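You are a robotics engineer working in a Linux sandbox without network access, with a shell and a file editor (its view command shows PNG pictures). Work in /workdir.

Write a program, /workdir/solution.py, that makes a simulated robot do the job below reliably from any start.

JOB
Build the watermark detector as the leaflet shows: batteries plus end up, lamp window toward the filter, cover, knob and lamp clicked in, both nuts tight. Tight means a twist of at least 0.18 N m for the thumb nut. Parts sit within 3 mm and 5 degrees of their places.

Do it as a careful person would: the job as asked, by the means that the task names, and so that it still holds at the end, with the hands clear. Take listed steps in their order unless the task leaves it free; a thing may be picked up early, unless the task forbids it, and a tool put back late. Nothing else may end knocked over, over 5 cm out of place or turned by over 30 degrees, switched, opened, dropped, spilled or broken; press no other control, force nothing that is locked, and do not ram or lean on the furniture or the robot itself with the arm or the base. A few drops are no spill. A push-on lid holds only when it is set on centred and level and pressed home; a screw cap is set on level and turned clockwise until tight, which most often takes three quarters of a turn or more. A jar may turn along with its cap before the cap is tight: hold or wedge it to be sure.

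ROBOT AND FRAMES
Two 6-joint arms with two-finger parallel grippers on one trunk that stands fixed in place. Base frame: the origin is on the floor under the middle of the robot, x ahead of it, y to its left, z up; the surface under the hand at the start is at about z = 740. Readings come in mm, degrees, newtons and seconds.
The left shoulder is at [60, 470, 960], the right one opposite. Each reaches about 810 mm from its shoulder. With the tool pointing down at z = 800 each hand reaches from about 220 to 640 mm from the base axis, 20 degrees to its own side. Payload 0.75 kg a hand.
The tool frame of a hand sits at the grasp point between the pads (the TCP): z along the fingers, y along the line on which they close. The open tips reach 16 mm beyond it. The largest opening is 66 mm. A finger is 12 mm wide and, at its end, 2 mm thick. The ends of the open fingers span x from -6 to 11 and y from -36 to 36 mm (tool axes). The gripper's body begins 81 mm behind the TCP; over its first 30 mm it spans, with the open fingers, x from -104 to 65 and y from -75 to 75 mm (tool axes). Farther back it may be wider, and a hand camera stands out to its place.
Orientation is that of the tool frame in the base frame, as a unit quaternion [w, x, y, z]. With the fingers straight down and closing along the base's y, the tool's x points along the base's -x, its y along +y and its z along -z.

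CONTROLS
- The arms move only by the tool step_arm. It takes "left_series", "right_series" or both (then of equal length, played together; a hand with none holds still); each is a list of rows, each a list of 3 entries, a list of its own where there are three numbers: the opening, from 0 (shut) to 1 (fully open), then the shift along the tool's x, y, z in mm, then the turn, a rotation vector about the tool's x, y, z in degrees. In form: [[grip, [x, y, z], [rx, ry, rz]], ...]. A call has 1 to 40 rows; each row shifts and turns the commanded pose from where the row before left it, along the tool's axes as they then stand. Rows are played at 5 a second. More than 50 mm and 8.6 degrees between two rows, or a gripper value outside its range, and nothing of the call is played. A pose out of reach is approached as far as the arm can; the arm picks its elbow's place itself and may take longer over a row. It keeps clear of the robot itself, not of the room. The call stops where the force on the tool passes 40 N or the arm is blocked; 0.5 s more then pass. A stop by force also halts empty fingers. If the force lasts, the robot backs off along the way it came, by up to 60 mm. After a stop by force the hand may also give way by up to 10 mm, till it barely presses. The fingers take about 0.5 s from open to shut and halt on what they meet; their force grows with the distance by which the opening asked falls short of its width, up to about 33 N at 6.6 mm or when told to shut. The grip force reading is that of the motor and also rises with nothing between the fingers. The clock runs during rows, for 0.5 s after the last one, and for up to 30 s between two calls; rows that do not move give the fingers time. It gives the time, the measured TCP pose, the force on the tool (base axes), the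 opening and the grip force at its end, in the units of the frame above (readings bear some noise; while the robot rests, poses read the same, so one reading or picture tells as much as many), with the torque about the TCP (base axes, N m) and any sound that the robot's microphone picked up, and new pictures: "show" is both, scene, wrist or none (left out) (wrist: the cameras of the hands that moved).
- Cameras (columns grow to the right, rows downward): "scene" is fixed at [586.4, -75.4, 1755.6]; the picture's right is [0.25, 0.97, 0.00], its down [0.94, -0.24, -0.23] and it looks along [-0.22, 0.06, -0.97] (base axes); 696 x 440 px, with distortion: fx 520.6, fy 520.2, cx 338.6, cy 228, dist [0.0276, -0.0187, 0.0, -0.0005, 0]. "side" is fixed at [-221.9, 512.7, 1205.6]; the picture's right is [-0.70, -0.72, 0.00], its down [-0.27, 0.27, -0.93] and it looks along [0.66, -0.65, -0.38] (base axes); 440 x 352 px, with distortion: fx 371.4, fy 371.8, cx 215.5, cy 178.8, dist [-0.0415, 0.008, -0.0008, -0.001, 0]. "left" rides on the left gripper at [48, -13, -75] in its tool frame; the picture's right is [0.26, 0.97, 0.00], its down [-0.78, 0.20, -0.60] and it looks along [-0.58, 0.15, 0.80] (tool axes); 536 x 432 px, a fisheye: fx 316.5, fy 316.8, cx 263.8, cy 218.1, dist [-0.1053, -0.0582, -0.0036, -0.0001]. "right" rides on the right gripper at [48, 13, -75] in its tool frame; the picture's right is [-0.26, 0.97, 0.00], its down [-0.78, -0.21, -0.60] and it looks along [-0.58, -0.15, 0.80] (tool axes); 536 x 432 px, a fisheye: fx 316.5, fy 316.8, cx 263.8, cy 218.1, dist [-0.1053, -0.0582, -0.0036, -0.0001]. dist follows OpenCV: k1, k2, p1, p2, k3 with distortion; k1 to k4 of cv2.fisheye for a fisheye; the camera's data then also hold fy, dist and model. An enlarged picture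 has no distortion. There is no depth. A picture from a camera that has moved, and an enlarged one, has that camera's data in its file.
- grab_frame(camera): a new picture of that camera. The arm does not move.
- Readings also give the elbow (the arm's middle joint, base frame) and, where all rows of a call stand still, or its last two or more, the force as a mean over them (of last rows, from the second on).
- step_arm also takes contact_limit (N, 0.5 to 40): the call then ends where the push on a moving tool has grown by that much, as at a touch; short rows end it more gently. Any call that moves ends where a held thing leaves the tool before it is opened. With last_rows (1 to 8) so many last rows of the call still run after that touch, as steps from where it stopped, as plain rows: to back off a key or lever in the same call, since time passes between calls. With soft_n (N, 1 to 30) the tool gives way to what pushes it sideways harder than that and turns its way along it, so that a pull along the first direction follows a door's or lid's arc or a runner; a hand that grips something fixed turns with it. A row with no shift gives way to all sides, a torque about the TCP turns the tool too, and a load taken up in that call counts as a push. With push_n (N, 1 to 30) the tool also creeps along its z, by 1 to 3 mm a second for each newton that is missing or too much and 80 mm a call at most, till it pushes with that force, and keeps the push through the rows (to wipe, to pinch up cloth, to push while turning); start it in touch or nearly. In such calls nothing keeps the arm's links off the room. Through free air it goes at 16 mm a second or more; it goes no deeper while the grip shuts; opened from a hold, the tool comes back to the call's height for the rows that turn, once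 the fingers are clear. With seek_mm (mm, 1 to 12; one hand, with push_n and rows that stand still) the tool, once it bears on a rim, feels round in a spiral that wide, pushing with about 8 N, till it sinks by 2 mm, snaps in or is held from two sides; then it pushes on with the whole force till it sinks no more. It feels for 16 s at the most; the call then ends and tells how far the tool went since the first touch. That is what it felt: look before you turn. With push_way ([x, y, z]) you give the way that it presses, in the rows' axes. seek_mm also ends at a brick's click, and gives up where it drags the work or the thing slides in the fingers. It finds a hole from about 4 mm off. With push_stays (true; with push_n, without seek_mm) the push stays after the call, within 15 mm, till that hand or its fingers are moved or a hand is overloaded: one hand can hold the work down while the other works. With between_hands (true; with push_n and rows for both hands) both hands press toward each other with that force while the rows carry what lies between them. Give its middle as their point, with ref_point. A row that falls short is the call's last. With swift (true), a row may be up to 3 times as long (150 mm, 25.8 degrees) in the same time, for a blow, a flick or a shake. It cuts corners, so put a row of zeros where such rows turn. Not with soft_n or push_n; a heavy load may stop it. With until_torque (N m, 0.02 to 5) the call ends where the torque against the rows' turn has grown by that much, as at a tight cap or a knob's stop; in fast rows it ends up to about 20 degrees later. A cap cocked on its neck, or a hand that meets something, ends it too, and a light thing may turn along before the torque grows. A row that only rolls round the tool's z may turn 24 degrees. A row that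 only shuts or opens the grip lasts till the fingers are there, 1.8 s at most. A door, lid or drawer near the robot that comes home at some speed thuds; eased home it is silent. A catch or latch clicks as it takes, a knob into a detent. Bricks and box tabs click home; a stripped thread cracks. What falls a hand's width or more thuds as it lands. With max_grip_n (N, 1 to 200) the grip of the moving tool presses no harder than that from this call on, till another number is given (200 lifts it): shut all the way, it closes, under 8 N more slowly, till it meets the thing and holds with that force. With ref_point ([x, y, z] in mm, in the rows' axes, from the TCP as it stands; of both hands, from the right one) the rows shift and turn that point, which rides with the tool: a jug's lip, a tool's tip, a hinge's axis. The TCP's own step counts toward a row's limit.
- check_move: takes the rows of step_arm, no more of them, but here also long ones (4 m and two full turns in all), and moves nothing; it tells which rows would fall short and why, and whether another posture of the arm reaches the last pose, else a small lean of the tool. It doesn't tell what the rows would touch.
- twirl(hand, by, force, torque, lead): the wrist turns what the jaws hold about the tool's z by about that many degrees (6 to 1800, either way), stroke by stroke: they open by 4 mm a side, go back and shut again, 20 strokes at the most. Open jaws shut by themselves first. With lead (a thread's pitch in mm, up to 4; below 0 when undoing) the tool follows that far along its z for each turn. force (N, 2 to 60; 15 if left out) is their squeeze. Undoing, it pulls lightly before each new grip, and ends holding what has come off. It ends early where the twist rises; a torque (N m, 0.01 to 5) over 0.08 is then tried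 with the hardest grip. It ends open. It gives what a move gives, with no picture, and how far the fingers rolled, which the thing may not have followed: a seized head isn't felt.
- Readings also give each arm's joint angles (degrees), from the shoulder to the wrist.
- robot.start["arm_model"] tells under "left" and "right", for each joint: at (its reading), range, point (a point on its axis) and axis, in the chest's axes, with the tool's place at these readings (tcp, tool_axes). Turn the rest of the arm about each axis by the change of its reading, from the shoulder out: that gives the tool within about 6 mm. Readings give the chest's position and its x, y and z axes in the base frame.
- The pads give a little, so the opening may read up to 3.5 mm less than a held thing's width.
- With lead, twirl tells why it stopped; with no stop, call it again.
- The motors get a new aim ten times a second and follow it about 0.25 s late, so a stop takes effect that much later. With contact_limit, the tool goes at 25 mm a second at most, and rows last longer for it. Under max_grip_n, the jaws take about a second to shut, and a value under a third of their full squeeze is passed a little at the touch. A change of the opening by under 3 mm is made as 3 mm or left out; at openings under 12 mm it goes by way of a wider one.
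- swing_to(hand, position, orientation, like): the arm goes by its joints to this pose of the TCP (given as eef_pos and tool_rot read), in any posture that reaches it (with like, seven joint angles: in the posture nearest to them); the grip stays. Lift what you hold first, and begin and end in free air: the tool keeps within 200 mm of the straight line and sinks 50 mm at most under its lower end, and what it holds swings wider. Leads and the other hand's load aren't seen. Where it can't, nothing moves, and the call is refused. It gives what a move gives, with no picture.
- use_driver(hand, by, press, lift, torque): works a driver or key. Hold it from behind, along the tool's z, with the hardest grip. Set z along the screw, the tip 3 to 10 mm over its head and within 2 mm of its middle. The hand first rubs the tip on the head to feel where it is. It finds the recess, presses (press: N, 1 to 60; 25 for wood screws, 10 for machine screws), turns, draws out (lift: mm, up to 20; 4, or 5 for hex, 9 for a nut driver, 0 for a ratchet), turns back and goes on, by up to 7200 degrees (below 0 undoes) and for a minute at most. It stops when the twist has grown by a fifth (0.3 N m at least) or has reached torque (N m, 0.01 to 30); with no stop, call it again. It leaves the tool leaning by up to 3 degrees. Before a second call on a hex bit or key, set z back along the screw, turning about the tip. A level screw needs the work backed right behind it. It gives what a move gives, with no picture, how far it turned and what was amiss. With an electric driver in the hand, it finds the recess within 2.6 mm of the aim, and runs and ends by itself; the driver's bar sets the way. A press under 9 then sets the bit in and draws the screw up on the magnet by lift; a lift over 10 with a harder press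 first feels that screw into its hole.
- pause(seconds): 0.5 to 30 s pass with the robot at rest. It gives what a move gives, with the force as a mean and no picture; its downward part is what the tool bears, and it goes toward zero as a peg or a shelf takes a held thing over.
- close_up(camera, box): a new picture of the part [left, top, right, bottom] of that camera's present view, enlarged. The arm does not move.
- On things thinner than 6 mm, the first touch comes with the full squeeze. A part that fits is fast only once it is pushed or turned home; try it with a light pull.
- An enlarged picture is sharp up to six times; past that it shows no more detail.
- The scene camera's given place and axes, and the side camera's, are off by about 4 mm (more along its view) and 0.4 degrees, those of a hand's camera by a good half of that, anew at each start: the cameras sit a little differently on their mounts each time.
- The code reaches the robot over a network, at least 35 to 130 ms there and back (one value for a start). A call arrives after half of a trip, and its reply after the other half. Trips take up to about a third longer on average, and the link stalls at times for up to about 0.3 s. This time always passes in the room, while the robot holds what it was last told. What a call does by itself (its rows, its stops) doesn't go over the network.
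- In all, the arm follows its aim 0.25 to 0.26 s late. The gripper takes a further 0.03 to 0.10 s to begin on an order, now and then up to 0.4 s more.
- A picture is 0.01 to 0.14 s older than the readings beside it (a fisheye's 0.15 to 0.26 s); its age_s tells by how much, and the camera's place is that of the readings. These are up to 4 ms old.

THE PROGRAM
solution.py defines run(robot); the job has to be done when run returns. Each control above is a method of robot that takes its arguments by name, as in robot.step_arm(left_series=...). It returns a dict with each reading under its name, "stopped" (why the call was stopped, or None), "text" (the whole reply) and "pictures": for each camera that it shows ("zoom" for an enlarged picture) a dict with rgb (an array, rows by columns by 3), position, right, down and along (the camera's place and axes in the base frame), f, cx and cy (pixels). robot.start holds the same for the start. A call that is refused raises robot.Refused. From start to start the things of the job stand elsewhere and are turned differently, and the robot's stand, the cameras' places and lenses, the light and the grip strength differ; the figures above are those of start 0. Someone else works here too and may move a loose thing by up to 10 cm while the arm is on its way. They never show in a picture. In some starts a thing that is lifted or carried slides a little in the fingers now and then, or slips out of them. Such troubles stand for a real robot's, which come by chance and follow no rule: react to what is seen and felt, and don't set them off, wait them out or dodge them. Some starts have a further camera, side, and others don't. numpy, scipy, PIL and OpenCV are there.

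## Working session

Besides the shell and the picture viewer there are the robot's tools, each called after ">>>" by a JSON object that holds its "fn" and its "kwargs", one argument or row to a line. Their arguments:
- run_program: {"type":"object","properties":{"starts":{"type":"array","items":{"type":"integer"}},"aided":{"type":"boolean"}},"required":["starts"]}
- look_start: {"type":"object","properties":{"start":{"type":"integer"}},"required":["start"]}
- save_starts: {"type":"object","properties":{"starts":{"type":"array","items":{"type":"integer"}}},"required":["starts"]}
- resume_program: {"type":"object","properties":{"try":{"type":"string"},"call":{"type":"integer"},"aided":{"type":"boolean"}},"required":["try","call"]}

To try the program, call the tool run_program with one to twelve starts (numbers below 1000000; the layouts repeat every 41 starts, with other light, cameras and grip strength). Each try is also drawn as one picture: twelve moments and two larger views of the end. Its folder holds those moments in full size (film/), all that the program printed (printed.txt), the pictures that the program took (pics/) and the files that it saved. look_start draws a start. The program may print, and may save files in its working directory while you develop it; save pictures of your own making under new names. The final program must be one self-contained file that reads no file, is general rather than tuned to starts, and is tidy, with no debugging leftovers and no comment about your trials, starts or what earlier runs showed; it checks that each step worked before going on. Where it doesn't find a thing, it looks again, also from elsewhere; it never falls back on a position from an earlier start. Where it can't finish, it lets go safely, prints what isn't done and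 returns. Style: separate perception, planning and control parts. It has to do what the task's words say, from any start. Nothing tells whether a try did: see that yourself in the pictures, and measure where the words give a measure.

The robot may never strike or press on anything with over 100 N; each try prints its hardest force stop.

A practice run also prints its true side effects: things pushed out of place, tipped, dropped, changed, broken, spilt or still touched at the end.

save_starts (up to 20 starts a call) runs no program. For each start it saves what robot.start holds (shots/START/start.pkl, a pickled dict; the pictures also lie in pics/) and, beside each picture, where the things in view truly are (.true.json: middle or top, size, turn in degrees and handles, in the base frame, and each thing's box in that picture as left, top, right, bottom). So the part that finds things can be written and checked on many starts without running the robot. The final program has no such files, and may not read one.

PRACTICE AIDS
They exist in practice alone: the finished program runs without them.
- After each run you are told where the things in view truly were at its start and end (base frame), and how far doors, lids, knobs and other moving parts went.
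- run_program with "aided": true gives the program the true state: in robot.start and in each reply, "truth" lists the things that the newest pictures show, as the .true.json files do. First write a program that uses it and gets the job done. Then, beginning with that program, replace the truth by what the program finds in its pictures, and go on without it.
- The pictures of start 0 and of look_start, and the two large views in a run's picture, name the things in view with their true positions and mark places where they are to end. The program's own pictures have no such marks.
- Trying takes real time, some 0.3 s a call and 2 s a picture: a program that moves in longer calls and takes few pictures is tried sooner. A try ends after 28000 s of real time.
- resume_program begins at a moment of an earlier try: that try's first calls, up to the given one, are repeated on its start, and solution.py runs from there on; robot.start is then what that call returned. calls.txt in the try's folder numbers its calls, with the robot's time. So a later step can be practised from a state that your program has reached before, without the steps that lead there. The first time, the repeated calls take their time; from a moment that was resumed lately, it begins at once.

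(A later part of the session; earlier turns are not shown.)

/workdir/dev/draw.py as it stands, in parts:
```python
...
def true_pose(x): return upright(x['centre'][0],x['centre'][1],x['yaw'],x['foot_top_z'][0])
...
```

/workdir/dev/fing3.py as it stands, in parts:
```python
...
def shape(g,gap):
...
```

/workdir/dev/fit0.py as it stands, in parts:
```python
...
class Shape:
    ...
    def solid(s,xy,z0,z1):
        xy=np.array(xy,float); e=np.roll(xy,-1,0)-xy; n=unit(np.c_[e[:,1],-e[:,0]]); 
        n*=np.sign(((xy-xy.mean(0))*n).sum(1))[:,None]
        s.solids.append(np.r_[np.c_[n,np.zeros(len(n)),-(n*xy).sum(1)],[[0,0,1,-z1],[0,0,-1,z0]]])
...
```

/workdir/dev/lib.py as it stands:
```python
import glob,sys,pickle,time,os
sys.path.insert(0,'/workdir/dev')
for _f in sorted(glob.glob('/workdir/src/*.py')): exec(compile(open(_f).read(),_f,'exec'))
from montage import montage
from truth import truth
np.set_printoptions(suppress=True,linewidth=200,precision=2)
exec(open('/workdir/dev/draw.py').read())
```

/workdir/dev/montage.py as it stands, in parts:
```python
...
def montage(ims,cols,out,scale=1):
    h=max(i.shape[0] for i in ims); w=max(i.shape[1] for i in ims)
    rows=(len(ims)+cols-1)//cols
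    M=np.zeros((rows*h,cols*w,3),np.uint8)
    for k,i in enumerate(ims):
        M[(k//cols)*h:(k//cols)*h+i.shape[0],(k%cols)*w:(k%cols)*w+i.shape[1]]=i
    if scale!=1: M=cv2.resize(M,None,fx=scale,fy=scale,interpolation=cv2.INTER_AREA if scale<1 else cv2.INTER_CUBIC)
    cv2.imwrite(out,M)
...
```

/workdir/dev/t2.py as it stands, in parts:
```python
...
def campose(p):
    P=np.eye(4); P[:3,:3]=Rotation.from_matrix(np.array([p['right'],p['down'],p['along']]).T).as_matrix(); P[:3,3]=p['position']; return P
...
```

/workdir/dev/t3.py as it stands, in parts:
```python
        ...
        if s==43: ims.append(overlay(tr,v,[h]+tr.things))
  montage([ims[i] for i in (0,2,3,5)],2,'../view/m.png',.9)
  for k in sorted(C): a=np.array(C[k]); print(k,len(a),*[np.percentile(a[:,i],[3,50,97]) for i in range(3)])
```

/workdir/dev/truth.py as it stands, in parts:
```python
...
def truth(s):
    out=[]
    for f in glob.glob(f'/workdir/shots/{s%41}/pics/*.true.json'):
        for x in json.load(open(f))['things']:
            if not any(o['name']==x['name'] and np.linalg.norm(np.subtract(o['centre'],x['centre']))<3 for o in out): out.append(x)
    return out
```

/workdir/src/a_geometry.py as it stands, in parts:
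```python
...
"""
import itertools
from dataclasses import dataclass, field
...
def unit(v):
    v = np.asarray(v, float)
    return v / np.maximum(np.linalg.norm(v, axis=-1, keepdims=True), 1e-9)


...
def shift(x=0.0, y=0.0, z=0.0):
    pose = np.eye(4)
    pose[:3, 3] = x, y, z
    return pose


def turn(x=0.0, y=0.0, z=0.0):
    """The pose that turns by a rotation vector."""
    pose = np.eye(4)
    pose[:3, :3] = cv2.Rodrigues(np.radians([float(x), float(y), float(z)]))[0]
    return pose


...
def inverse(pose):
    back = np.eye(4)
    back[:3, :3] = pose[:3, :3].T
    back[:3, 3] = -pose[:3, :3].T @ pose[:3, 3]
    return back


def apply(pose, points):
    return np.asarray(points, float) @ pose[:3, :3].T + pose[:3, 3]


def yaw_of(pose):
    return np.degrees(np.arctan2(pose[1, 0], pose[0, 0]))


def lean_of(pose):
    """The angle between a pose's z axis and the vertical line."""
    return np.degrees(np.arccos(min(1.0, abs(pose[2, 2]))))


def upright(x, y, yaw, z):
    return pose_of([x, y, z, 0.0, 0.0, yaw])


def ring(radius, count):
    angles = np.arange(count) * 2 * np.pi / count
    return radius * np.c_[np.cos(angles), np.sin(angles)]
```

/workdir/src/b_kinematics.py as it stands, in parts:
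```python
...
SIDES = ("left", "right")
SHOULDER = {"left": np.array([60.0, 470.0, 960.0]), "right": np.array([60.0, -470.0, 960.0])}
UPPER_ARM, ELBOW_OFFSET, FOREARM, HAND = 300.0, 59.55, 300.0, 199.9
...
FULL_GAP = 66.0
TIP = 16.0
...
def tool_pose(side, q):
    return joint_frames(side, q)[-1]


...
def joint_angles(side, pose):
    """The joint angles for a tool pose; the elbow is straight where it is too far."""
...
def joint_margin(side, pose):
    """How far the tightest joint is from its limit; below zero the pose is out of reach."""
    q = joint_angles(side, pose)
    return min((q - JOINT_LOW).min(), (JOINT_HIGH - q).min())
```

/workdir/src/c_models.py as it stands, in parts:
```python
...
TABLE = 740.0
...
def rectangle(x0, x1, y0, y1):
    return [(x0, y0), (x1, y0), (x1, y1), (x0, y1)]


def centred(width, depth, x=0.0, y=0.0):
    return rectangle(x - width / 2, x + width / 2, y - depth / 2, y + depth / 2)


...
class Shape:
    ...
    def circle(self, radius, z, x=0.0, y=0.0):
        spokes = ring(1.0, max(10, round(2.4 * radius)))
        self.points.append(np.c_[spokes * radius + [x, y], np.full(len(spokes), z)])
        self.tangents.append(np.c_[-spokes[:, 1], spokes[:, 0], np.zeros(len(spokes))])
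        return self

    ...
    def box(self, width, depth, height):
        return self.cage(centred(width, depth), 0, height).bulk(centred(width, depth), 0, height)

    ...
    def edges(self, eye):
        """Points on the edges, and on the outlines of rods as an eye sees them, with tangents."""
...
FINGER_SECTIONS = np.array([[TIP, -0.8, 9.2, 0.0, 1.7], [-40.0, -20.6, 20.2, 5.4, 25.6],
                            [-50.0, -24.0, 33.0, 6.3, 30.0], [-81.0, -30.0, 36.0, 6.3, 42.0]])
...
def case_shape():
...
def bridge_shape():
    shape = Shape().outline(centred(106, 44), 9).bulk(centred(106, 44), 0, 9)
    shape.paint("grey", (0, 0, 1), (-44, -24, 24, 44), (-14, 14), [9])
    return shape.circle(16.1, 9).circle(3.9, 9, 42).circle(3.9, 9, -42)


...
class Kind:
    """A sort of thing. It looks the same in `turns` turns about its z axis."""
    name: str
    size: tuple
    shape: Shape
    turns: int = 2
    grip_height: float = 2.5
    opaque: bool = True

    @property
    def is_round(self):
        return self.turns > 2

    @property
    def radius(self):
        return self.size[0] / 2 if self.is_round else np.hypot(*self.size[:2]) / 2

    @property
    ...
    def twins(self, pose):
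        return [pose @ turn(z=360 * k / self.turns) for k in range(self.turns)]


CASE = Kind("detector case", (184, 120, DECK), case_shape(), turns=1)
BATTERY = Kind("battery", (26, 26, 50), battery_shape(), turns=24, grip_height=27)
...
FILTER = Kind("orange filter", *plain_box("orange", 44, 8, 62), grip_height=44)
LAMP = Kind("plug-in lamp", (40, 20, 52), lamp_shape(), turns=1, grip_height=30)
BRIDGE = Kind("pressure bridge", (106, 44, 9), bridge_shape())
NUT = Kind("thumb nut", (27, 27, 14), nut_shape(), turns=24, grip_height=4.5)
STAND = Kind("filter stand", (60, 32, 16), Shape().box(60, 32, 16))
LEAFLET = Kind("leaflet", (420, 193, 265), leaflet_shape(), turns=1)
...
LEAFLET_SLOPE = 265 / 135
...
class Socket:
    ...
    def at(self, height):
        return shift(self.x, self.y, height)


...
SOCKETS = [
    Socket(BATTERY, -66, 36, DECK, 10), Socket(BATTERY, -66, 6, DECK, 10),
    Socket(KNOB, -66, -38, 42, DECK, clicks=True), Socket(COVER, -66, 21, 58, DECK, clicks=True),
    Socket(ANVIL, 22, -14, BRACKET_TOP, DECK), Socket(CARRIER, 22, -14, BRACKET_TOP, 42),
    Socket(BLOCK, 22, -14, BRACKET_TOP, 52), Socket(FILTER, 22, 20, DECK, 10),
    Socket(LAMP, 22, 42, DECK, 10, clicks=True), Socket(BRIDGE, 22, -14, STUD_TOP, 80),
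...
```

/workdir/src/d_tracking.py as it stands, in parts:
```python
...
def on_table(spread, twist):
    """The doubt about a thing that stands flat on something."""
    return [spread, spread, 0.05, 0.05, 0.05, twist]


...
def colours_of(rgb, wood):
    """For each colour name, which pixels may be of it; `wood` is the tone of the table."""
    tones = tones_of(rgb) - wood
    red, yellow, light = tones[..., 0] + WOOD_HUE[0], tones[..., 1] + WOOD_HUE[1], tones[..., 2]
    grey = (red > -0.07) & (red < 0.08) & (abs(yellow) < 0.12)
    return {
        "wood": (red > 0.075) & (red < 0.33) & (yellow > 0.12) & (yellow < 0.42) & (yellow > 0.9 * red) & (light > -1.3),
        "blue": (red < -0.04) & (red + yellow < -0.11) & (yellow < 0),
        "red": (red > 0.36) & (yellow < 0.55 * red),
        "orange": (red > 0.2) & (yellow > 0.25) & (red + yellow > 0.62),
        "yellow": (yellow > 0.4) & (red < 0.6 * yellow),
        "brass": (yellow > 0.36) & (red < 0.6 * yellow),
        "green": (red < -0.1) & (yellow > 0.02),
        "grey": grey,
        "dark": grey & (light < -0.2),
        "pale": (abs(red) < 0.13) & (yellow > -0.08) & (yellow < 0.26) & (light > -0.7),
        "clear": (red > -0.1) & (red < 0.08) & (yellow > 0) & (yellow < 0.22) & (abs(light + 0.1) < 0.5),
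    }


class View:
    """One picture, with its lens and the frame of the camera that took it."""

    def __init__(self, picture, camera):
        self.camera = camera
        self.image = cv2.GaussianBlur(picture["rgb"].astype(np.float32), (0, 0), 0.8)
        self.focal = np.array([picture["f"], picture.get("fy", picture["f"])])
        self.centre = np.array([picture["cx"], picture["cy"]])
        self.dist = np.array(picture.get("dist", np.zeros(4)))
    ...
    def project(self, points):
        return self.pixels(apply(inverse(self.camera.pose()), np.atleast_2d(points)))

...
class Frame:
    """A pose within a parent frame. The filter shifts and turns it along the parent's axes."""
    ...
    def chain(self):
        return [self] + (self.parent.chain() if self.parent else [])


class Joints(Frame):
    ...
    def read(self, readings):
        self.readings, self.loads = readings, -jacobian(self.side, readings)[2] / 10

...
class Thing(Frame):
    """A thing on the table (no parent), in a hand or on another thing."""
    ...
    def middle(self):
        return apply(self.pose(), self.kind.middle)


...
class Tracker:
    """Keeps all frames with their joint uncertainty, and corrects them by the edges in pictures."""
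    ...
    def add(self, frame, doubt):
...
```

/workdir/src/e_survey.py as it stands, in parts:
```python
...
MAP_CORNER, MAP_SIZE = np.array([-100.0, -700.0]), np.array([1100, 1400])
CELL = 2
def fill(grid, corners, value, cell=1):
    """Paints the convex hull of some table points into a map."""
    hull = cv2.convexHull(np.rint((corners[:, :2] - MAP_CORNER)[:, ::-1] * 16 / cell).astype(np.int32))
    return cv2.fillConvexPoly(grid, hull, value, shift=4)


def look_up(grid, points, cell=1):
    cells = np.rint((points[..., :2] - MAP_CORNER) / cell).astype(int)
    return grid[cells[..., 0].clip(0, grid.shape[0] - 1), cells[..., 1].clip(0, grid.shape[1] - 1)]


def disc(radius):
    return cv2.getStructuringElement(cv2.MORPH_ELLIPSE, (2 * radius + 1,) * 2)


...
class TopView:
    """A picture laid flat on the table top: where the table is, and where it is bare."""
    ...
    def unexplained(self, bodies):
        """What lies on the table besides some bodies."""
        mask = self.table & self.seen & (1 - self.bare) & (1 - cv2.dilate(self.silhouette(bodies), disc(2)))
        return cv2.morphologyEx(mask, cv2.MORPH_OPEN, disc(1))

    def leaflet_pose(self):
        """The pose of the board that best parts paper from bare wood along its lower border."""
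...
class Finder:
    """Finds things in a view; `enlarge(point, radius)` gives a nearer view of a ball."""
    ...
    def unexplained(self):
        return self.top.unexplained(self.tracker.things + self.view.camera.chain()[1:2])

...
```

View /workdir/view/m.png

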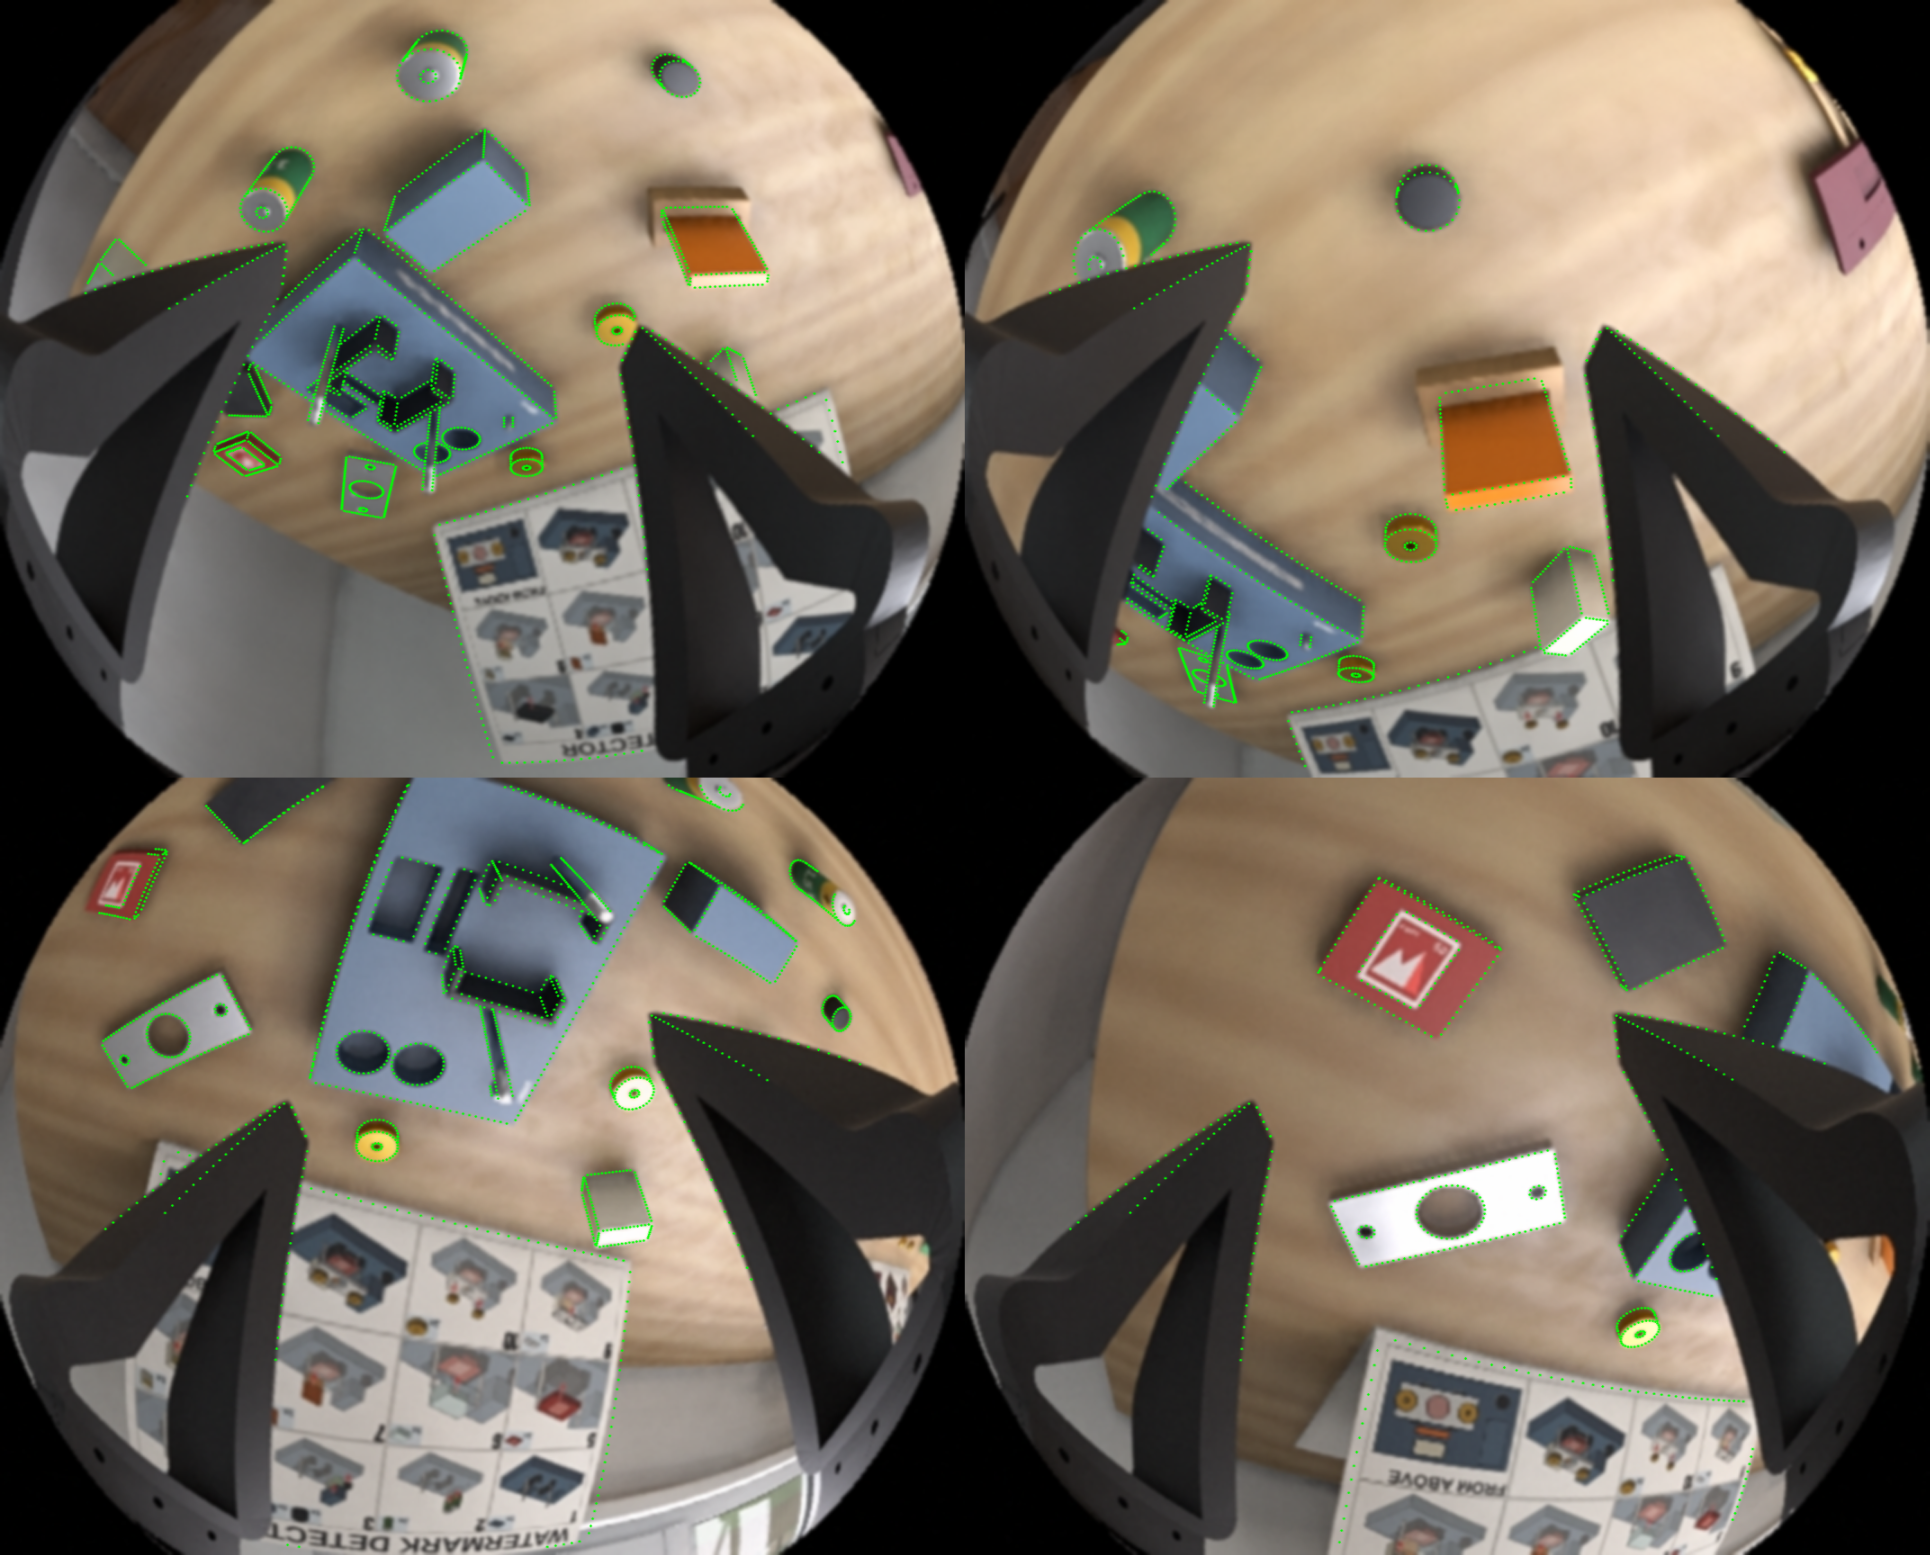

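```bash
cd /workdir && python3 - <<'E'
p='/workdir/src/d_tracking.py'; s=open(p).read()
a=s.index('    grey = (red > -0.07)'); b=s.index('class View:')
s=s[:a]+'''    grey = (abs(red) < 0.08) & (abs(yellow) < 0.12)
    return {
        "wood": (red > 0.075) & (red < 0.33) & (yellow > np.maximum(0.12, 0.9 * red)) & (yellow < 0.42) & (light > -1.3),
        "blue": (yellow < 0.06) & (red + yellow < np.where(light < -0.4, 0.07, -0.09)),
        "red": (red > 0.33) & (yellow < 0.55 * red),
        "orange": (red > 0.19) & (yellow > 0.9 * red) & (red + yellow > 0.5),
        "yellow": (yellow > 0.5) & (red < 0.5 * yellow),
        "brass": (yellow > np.where(light > 0.35, 0.1, 0.4)) & (red < 0.55 * yellow),
        "green": (red < -0.05) & (yellow > 0.15),
        "grey": grey,
        "dark": grey & (light < 0.1) | (light < -0.6) & (abs(red - 0.1) < 0.2) & (yellow < 0.35),
        "pale": (abs(red - 0.05) < 0.12) & (abs(yellow - 0.12) < 0.18) & (light > -0.7),
        "clear": (abs(red) < 0.11) & (abs(yellow - 0.11) < 0.13) & (abs(light) < 0.45),
    }


'''+s[b:]
open(p,'w').write(s)
p='/workdir/src/c_models.py'; s=open(p).read()
s=s.replace('''    """A sort of thing. It looks the same in `turns` turns about its z axis."""''','''    """A sort of thing. It looks the same in `turns` turns about its z axis.

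    Fingers take it across its middle or at one of its `handles` (x, y, yaw, width), with their
    tips `grip_height` above its foot.
    """''')
s=s.replace('''    opaque: bool = True
''','''    opaque: bool = True
    handles: tuple = ()
''')
s=s.replace('''case_shape(), turns=1)''','''case_shape(), turns=1, grip_height=35,
            handles=((-2, -14, 0, 53), (46, -14, 0, 53), (-14.5, -14, 90, 17), (58.5, -14, 90, 17)))''')
s=s.replace('''bridge_shape())
NUT''','''bridge_shape(), handles=((34.5, 0, 90, 37), (-34.5, 0, 90, 37)))
NUT''')
open(p,'w').write(s)
E
cat > src/f_planning.py <<'E'
# ======================================================================================
# Planning: free space, grasps, routes of the parts and paths of the arms
# ======================================================================================

PARKED = {"left": shift(75, 220, 985) @ turn(z=-86) @ turn(y=180), "right": shift(75, -220, 985) @ turn(z=86) @ turn(y=180)}
TRUNK_FRONT, TRUNK_TOP = 170.0, 840.0
CLUTTER_HEIGHT = 30.0
PICK_ROOM, RELEASE_ROOM = 14.0, 7.0
EASY_REACH, UPRIGHT_REACH = 545.0, 575.0
PAD = np.array([3.5, 0.0, 10.0])


def box_skin(low, high, spacing):
    """Points on the faces of a box."""
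    axes = [np.linspace(a, b, 2 + int((b - a) / spacing)) for a, b in zip(low, high)]
    points = np.array(list(itertools.product(*axes)))
    return points[((points == low) | (points == high)).any(axis=1)]


def finger_skin():
    """Points on both fingers when they are shut."""
    points = []
    for z in np.linspace(TIP, -78, 20):
        x0, x1, y0, y1 = [np.interp(-z, -FINGER_SECTIONS[:, 0], column) for column in FINGER_SECTIONS.T[1:]]
        corners = np.array([(x, y + 0.01, z) for x, y in rectangle(x0, x1, y0, y1)])
        for start, end in zip(corners, np.roll(corners, 1, axis=0)):
            points += list(np.linspace(start, end, 1 + int(np.linalg.norm(end - start) / 6), endpoint=False))
    return np.r_[points, np.array(points) * [1, -1, 1]]


FINGER_SKIN = finger_skin()
BODY_SKIN = np.r_[box_skin((-104, -75, -125), (65, 75, -81), 15), box_skin((36, -25, -81), (60, 25, -68), 15),
                  box_skin((-45, -45, -240), (45, 45, -125), 25)]


def opening_for(width, room):
    return min(FULL_GAP, width + room)


def reach_of(side, points):
    return np.linalg.norm(points[..., :2] - SHOULDER[side][:2], axis=-1)


class Obstacles:
    """Maps of the height of all that is in the way: a tight one for fingers, and a wide one."""

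    def __init__(self, ground, placed):
        layers = []
        for kind, pose, margin in placed:
            blocks = [solid.corners for solid in kind.shape.solids]
            if kind is LEAFLET:
                blocks = [[(*corner, (y + 5) * LEAFLET_SLOPE) for corner in rectangle(-220, 220, y, 193)] for y in range(-4, 135, 5)]
            layers += [(apply(pose, block), margin) for block in blocks]
        self.tight = np.zeros_like(ground)
        for corners, margin in sorted(layers, key=lambda layer: layer[0][:, 2].max()):
            fill(self.tight, (corners[:, None, :2] + ring(margin, 8)).reshape(-1, 2), corners[:, 2].max() + margin)
        self.tight = np.maximum(self.tight, ground)
        self.wide = cv2.dilate(self.tight, np.ones((15, 15))) + 5

    def admits(self, tool, gap):
        """Whether the hand has room at a pose, and so on its way straight down to there."""
        fingers = apply(tool, FINGER_SKIN + np.sign(FINGER_SKIN) * [0, gap / 2, 0])
        if (fingers[:, 2] < look_up(self.tight, fingers)).any():
            return False
        body = apply(tool, BODY_SKIN)
        return (body[:, 2] > look_up(self.wide, body)).all()

    def headroom(self, tool, gap, load):
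        """How far the hand and the points of its load are above everything."""
        points = apply(tool, np.r_[FINGER_SKIN + np.sign(FINGER_SKIN) * [0, gap / 2, 0], BODY_SKIN, load])
        return (points[:, 2] - look_up(self.wide, points)).min()


@dataclass
class Grasp:
    """A pose of the tool in a thing's frame."""
    tool: np.ndarray
    width: float
    cost: float


def grasps_of(kind):
    """All ways to take an upright thing, the plainest first."""
    handles = [(0, 0, yaw, kind.size[0]) for yaw in range(0, 180, 15)] if kind.is_round else \
        [(0, 0, 0, kind.size[1]), (0, 0, 90, kind.size[0]), *kind.handles]
    pad = PAD * [0.4 if kind is NUT else 1, 1, 1]
    grasps = []
    for (x, y, yaw, width), flip, tilt in itertools.product(handles, (0, 180), (0, 10, -10, 20, -20, 30, -30, 40, -40, 50, 60)):
        if width < FULL_GAP - 8:
            tool = upright(x, y, yaw + flip, 0) @ turn(y=180 - tilt) @ shift(*-pad)
            tool[2, 3] += kind.grip_height - apply(tool, [(-0.8, 0, TIP), (9.2, 0, TIP)])[:, 2].min()
            grasps.append(Grasp(tool, width, (tilt / 20) ** 2 + np.hypot(x, y) / 15 + max(0, width - 48) / 6))
    return sorted(grasps, key=lambda grasp: grasp.cost)


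def strain(side, tool):
    """How awkward a pose is for an arm; infinite if it, or the air above it, is out of reach."""
    margin = min(joint_margin(side, tool), joint_margin(side, shift(z=45) @ tool))
    if margin < 3:
        return np.inf
    return (max(0, 14 - margin) / 8) ** 2 + (joint_angles(side, tool)[5] / 170) ** 4


class Planner:
    """Plans the moves of one thing, or of an empty hand, in the scene as it stands."""

    def __init__(self, scene, moved=None):
        self.scene = scene
        self.placed = [(thing.kind, thing.pose(), 1.0 if scene.case in thing.chain() else 4.0) for thing in scene.things
                       if moved not in thing.chain()]
        self.obstacles = Obstacles(scene.ground, self.placed)

    def cost(self, side, tool, gap):
        cost = strain(side, tool)
        return cost if cost < np.inf and self.obstacles.admits(tool, gap) else np.inf

    def picks(self, kind, pose, options=None):
        """(cost, side, grasp) for each way to take a thing, the best first."""
        options = [(grasp.cost, side, grasp) for grasp in grasps_of(kind) for side in SIDES] if options is None else options
        costed = [(cost + 0.5 * self.cost(side, pose @ grasp.tool, opening_for(grasp.width, PICK_ROOM)), side, grasp)
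                  for cost, side, grasp in options]
        return sorted((pick for pick in costed if pick[0] < np.inf), key=lambda pick: pick[0])

    def entry(self, side, grasp, socket):
        """The cost of fitting a part held in a given way, and its seated pose in the case's frame."""
        if lean_of(grasp.tool) > (6 if socket.kind is NUT else 24) or np.hypot(*apply(grasp.tool, PAD)[:2]) > 14:
            return np.inf, None
        case, gap = self.scene.case.pose(), opening_for(grasp.width, RELEASE_ROOM)
        return min(((self.cost(side, case @ seat @ grasp.tool, gap), seat) for seat in socket.kind.twins(socket.at(socket.seat))),
                   key=lambda entry: entry[0])

    def fitting_grasps(self, socket):
        """(cost, side, grasp) for each way to hold a part in which it can be fitted."""
        costs, options = {}, []
        for grasp, side in itertools.product(grasps_of(socket.kind), SIDES):
            key = side, tuple(grasp.tool[2].round(3)) if socket.kind.is_round else id(grasp)
            if key not in costs:
                costs[key] = 2 * grasp.cost + self.entry(side, grasp, socket)[0]
            if costs[key] < np.inf:
                options.append((costs[key], side, grasp))
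        return options

    def free_places(self, radius, shunned=None):
        """Points of bare table with room for a thing, and how much room each has to spare."""
        bare = (self.scene.table > 0) & (self.obstacles.tight[::CELL, ::CELL] <= TABLE)
        if shunned is not None:
            bare &= shunned == 0
        spare = cv2.distanceTransform(bare.astype(np.uint8), cv2.DIST_L2, 5)[::6, ::6] * CELL - radius
        return np.argwhere(spare > 8) * 6 * CELL + MAP_CORNER, spare[spare > 8]

    def set_down(self, kind, side, grasp, fitting, shunned=None):
        """A pose on the table for a held part from which one of its fitting grasps can take it."""
        places, spare = self.free_places(min(kind.radius, 45), shunned)
        takers = {taker for _, taker, _ in fitting} or {side}
        farthest = UPRIGHT_REACH + 10 + HAND * np.sin(np.radians(lean_of(grasp.tool)))
        onward = np.min([reach_of(taker, places) for taker in takers], axis=0)
        rank = (onward - 490).clip(0) / 30 + (340 - onward).clip(0) / 30 + (40 - spare).clip(0) / 10
        rank += (reach_of(side, places) - farthest + 70).clip(0) / 30 + np.linalg.norm(places - self.scene.case.pose()[:2, 3], axis=1) / 300
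        rank[(reach_of(side, places) > farthest) | (onward > UPRIGHT_REACH + 50)] = np.inf
        best = np.inf, None
        for k in np.argsort(rank)[:120]:
            if rank[k] + 1 >= best[0]:
                break
            poses = [upright(*places[k], yaw, TABLE) for yaw in range(0, 360, 15)]
            costs = [self.cost(side, pose @ grasp.tool, opening_for(grasp.width, PICK_ROOM)) for pose in poses]
            for index in np.argsort(costs)[:1 if kind.is_round else 12]:
                if rank[k] + costs[index] < best[0]:
                    retakes = self.picks(kind, poses[index], [(cost - fitting[0][0], *rest) for cost, *rest in fitting[:48]]) if fitting else [[0]]
                    if retakes and rank[k] + costs[index] + retakes[0][0] < best[0]:
                        best = rank[k] + costs[index] + retakes[0][0], poses[index]
        return best[1]

    def route(self, part, socket, shunned=None):
        """(cost, side, grasp) of the next pick of a part: to its socket if that goes, else to the table."""
        fitting = sorted(self.fitting_grasps(socket), key=lambda option: option[0]) if socket else []
        direct = self.picks(part.kind, part.pose(), fitting)
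        if direct and direct[0][0] < fitting[0][0] + 4:
            return direct[0]
        tried = set()
        for cost, side, grasp in self.picks(part.kind, part.pose()):
            key = side, grasp.width, tuple(grasp.tool[2].round(3))
            if key not in tried and self.set_down(part.kind, side, grasp, fitting, shunned) is not None:
                return cost + 10, side, grasp
            tried.add(key)
        return direct[0] if direct else None

    def swept_by(self, pose, step):
        """The cells of the table over which the case passes on a step."""
        corners = apply(pose, np.c_[centred(CASE.size[0] + 30, CASE.size[1] + 30), np.zeros(4)])
        return fill(np.zeros_like(self.scene.table), np.r_[corners, corners + [*step, 0]], 1, CELL)

    def station(self, sockets):
        """The step that takes the case to where the arms reach some sockets, and the parts in its way."""
        scene, pose = self.scene, self.scene.case.pose()
        loose = scene.loose_parts()
        fixed = Obstacles(scene.ground, [place for place in self.placed if place[0] in (LEAFLET, STAND)])
        barred = (scene.table == 0) | (fixed.tight[::CELL, ::CELL] > TABLE)
        barred &= self.swept_by(pose, (0, 0)) == 0
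        options = []
        for step in itertools.product(range(-210, 61, 10), range(-210, 211, 10)):
            cost = 1.0 * any(step) + np.hypot(*step) / 50 + 2.0 * (np.hypot(*step) > 42)
            for socket in sockets:
                point = apply(pose, [socket.x, socket.y, 0]) + [*step, 0]
                parts = [part.middle() for part in loose if part.kind is socket.kind] or [point]
                cost += min(np.inf if reach_of(side, point) > UPRIGHT_REACH else
                            (max(0, reach_of(side, point) - EASY_REACH) / 30) ** 2
                            + (1 + (socket.kind is FILTER)) * np.mean(reach_of(side, np.array(parts)) > UPRIGHT_REACH + 25) for side in SIDES)
            options.append((cost, step))
        best = np.inf, None, []
        for cost, step in sorted(options):
            if cost >= best[0]:
                break
            swept = self.swept_by(pose, step) * any(step)
            in_way = [part for part in loose if look_up(swept, apply(part.pose(), skin_of(part.kind)), CELL).any()]
            if cost + 1.5 * len(in_way) < best[0] and not (barred & (swept > 0)).any():
                best = cost + 1.5 * len(in_way), np.array(step, float), in_way
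        return best[1:]

    def path(self, side, start, end, gap, load, clearance=16):
        """Tool poses that lead from one pose to another, over all that stands between them."""
        lifted = [shift(z=np.clip(clearance - self.obstacles.headroom(pose, gap, load), 0, 130)) @ pose for pose in (start, end)]
        for height, retreat in sorted(itertools.product(range(780, 1060, 15), (0, 50, 110)), key=sum):
            ends = []
            for pose in lifted:
                inward = unit(SHOULDER[side][:2] - pose[:2, 3]) * retreat * (reach_of(side, pose[:3, 3]) > 450)
                ends.append(shift(*inward, max(0, height - pose[2, 3])) @ pose)
            if min(joint_margin(side, pose) for pose in ends) > 0:
                stops = [joint_angles(side, pose) for pose in (lifted[0], *ends, lifted[1])]
                between = np.concatenate([np.linspace(a, b, 2 + int(abs(a - b).max() / 2)) for a, b in zip(stops, stops[1:])])
                if all(self.obstacles.headroom(tool_pose(side, q), gap, load) > clearance - 4 for q in between):
                    return [lifted[0], *ends, lifted[1], end]
        return None


@functools.cache
def skin_of(kind):
    width, depth, height = kind.size
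    return box_skin((-width / 2, -depth / 2, 0), (width / 2, depth / 2, height), 10)
E
sed -i 's/^import itertools/import functools\nimport itertools/' src/a_geometry.py
cat >> src/e_survey.py <<'E'


class Scene:
    """What is known of the table and of the things on it."""

    def __init__(self):
        self.tracker = Tracker()
        self.things, self.case = self.tracker.things, None
        self.table = np.zeros(MAP_SIZE // CELL, np.uint8)
        self.ground = np.full(MAP_SIZE, TABLE, np.float32)

    def of_kind(self, kind):
        return [thing for thing in self.things if thing.kind is kind]

    def loose_parts(self):
        return [thing for thing in self.things if thing.parent is None and thing.kind not in (CASE, STAND, LEAFLET)]

    def chart(self, finder):
        """Takes the table's outline from an overview, and whatever else is there as an obstacle."""
        self.table = finder.top.table
        clutter = cv2.dilate(cv2.morphologyEx(finder.unexplained(), cv2.MORPH_OPEN, disc(3)), disc(6))
        self.ground = TABLE + CLUTTER_HEIGHT * np.kron(clutter, np.ones((CELL, CELL), np.float32))
        self.ground[:int(TRUNK_FRONT - MAP_CORNER[0])] = TRUNK_TOP
E
cat > dev/t4.py <<'E'
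from t2 import *
def true_scene(s):
    st=pickle.load(open(f'/workdir/shots/{s}/start.pkl','rb')); p=st['pictures']['scene']; sc=Scene(); tr=sc.tracker
    f=Finder(tr,View(p,Frame(None,campose(p))),None); L=f.top.leaflet_pose()
    if L is None: print('NO LEAFLET')
    else: tr.add(Thing(LEAFLET,None,L),on_table(4,1))
    for x in truth(s):
        if x['name'] in KINDS: tr.add(Thing(KINDS[x['name']],None,true_pose(x)),on_table(1,1))
        if x['name']=='detector leaflet': print('leaflet err',apply(L,[0,96,0])[:2]-x['centre'][:2],yaw_of(L)-x['yaw'])
    sc.case=sc.of_kind(CASE)[0]; sc.chart(f); tp=[x for x in truth(s) if x['name']=='title plate']
    y=int((tp[0]['centre'][1]-90 if tp else 500)-MAP_CORNER[1]); sc.ground[270:,:y]=TABLE; sc.ground[270:int(tp[0]['centre'][0]+70) if tp else 0]=TABLE
    for t in sc.loose_parts(): cv2.circle(sc.ground,tuple((t.middle()[:2]-MAP_CORNER).astype(int)[::-1]),60,TABLE,-1)
    return sc
def simulate(s):
    sc=true_scene(s); o=f'{s}: '; t0=time.time(); n=0
    def carry(pl,side,g,a,b):
        if pl.path(side,PARKED[side],a@g.tool,66,np.zeros((0,3))) is None: return '[NOPATH1]'
        return '[NOPATH2]' if pl.path(side,a@g.tool,b@g.tool,g.width,apply(inverse(g.tool),skin_of(part.kind))) is None else ''
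    pl=Planner(sc,sc.case); step,way=pl.station(SOCKETS)
    if step is None: return o+'NO STATION'
    if step.any():
        sw=pl.swept_by(sc.case.pose(),step); o+=f'slide {step} '
        for part in way:
            pl=Planner(sc,part); r=pl.route(part,None,sw)
            if r is None: o+=f'CANT CLEAR {part.kind.name} '; continue
            part.local=pl.set_down(part.kind,r[1],r[2],[],sw); o+=f'clear {part.kind.name.split()[-1]} '
        pl=Planner(sc,sc.case); P=sc.case.pose(); pk=pl.picks(CASE,shift(*step)@P,pl.picks(CASE,P))
        o+='NOGRASP ' if not pk else '(%s %.0f w%.0f) '%(pk[0][1][0],lean_of(pk[0][2].tool),pk[0][2].width); sc.case.local=shift(*step)@P
    for so in SOCKETS:
        o+=so.kind.name.split()[-1][:4]+':'
        for k in range(4):
            R=[(r,p) for p in sc.loose_parts() if p.kind is so.kind for r in [Planner(sc,p).route(p,so)] if r]
            if not R: o+='FAIL' if [p for p in sc.loose_parts() if p.kind is so.kind] else 'unseen'; break
            (c,side,g),part=min(R,key=lambda x:x[0][0]); pl=Planner(sc,part); o+=side[0].upper()+('%.0f'%lean_of(g.tool) if lean_of(g.tool)>1 else '')
            if c<10:
                seat=pl.entry(side,g,so)[1]; o+=carry(pl,side,g,part.pose(),sc.case.pose()@seat); part.parent=sc.case; part.local=seat; break
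            P=pl.set_down(part.kind,side,g,sorted(pl.fitting_grasps(so),key=lambda x:x[0])); o+=carry(pl,side,g,part.pose(),P); part.local=P; n+=1
        o+=' '
    return o+' n=%d %.0fs'%(n,time.time()-t0)
if __name__=='__main__':
    from multiprocessing import Pool
    cv2.setNumThreads(1)
    for o in Pool(2).imap(simulate,[int(a) for a in sys.argv[1:]] or range(40)): print(o,flush=True)
E
cd dev; OMP_NUM_THREADS=1 OPENBLAS_NUM_THREADS=1 python3 t4.py
```

```text
0: slide [-70.   0.] clear carrier clear nut (r 10 w17) batt:L batt:L knob:L cove:L plat:R carr:R bloc:R filt:LR10 lamp:R20R brid:R nut:R nut:LR  n=3 4s
1: slide [-20.  20.] (l 0 w17) batt:L batt:R30L knob:L cove:L10 plat:L20 carr:RL bloc:RL filt:L10 lamp:L10 brid:R40L nut:L nut:L  n=4 4s
2: slide [-120.    0.] clear battery (r 10 w17) batt:R batt:R10 knob:LR cove:R10 plat:R carr:R bloc:R filt:LR lamp:L60R brid:R nut:L30R nut:R40R  n=5 5s
3: slide [-80. 110.] clear nut clear lamp (l 10 w17) batt:L batt:L10 knob:L cove:L plat:RL carr:R10L bloc:R20L filt:L lamp:L brid:RL nut:L nut:RL  n=5 5s
4: slide [-10. -80.] (r 0 w17) batt:R batt:L20R knob:R20 cove:R40R plat:R carr:RR bloc:R filt:LR10 lamp:R brid:R nut:LR nut:LR  n=6 5s
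5: slide [-170.  -70.] clear battery clear battery clear nut clear nut clear knob (l 0 w17) batt:L batt:R10 knob:L cove:L plat:R carr:R20R bloc:R10 filt:L lamp:L60L brid:R nut:R nut:R  n=2 5s
6: slide [-120.   50.] clear carrier clear battery (r 10 w17) batt:L10 batt:L10 knob:L cove:L10 plat:R carr:R bloc:L filt:L10 lamp:L brid:R nut:L nut:R  n=0 3s
7: slide [-110.  -80.] clear block clear lamp (r 10 w53) batt:LR batt:LR knob:R10 cove:LR10 plat:R10 carr:R bloc:R filt:L10R10 lamp:R brid:R nut:R nut:LR  n=5 5s
8: slide [-20. -30.] (r 0 w17) batt:R10 batt:LR knob:L20 cove:LR plat:R10 carr:R bloc:R filt:L10R lamp:LR brid:R nut:R nut:LR  n=5 3s
9: slide [-80. -60.] clear block (r 10 w17) batt:R batt:R knob:L10R cove:R plat:R carr:R bloc:R filt:L40R10 lamp:L20R brid:R10 nut:R nut:LR  n=4 4s
10: slide [ -70. -150.] clear plate (r 20 w53) batt:R batt:R20 knob:R cove:LR plat:R carr:R bloc:R filt:LR lamp:R10 brid:R nut:R nut:LR  n=3 3s
11: slide [-20.  20.] (l 0 w17) batt:L batt:L10 knob:L cove:L40L plat:R10 carr:R10 bloc:L filt:L lamp:L brid:R10 nut:L nut:R  n=1 3s
12: slide [ -50. -160.] clear plate clear block (r 20 w53) batt:R batt:L20R knob:L10R cove:LR plat:R carr:R bloc:R filt:L20R lamp:R brid:R nut:LR nut:R20R  n=6 4s
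13: slide [-40.  10.] clear plate (r 0 w17) batt:L batt:L knob:R cove:L plat:R carr:R bloc:R10R filt:LR10 lamp:R20R brid:R nut:R nut:R  n=3 4s
14: batt:R10 batt:L20R knob:LR cove:FAIL plat:LR carr:R bloc:R10R filt:L10R10 lamp:R brid:R10 nut:R nut:LR  n=6 4s
15: slide [-30. 200.] clear battery (l 20 w17) batt:L batt:L knob:L cove:L plat:L20 carr:RL10 bloc:R20L10 filt:L40L lamp:L brid:RL10 nut:RL nut:L30L  n=6 6s
16: slide [-120.  -40.] clear plate clear battery (l 10 w53) batt:R batt:L10R knob:LR cove:LR10 plat:R carr:R10 bloc:R filt:L10 lamp:L brid:R nut:R nut:L  n=3 7s
17: NO STATION
18: slide [-60. -30.] clear carrier (l 0 w17) batt:L batt:L knob:L cove:L plat:R carr:R10 bloc:R filt:L20R lamp:LL10 brid:R10 nut:L nut:LR  n=3 10smultiprocessing.pool.RemoteTraceback: 
"""
Traceback (most recent call last):
  File "/workdir/dev/t4.py", line 15, in simulate
    sc=true_scene(s); o=f'{s}: '; t0=time.time(); n=0
  File "/workdir/dev/t4.py", line 9, in true_scene
    if x['name']=='detector leaflet': print('leaflet err',apply(L,[0,96,0])[:2]-x['centre'][:2],yaw_of(L)-x['yaw'])
                                                          ~~~~~^^^^^^^^^^^^
  File "/workdir/src/a_geometry.py", line 62, in apply
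    return np.asarray(points, float) @ pose[:3, :3].T + pose[:3, 3]
                                       ~~~~^^^^^^^^
TypeError: 'NoneType' object is not subscriptable
"""

The above exception was the direct cause of the following exception:

Traceback (most recent call last):
  File "/workdir/dev/t4.py", line 43, in <module>
    for o in Pool(2).imap(simulate,[int(a) for a in sys.argv[1:]] or range(40)): print(o,flush=True)
             ~~~~~~~~~~~~^^^^^^^^^^^^^^^^^^^^^^^^^^^^^^^^^^^^^^^^^^^^^^^^^^^^^^
TypeError: 'NoneType' object is not subscriptable
```

```bash
cd /workdir/dev && cat > t1.py <<'E'
from t2 import *
ims=[]
for s in range(40):
    st=pickle.load(open(f'/workdir/shots/{s}/start.pkl','rb')); p=st['pictures']['scene']; tr=Tracker(); v=View(p,Frame(None,campose(p))); top=TopView(v); L=top.leaflet_pose()
    im=p['rgb'][...,::-1].copy()
    c=cv2.findContours(top.table,0,2)[0][0][:,0,::-1]*CELL+MAP_CORNER; cv2.polylines(im,[v.project(np.c_[c,np.full(len(c),TABLE)]).astype(np.int32)],True,(255,0,0),2)
    if L is not None:
        for u in v.project(apply(L,LEAFLET.shape.edges(np.zeros(3))[0])): cv2.circle(im,tuple(u.astype(int)),3,(0,255,0),-1)
    cv2.putText(im,str(s)+(' NONE' if L is None else ''),(10,50),0,1.6,(0,0,255),4); ims.append(cv2.resize(im,(300,190),interpolation=cv2.INTER_AREA))
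montage(ims,6,'../view/m.png')
E
python3 t1.py
```

```text
(no output)
```

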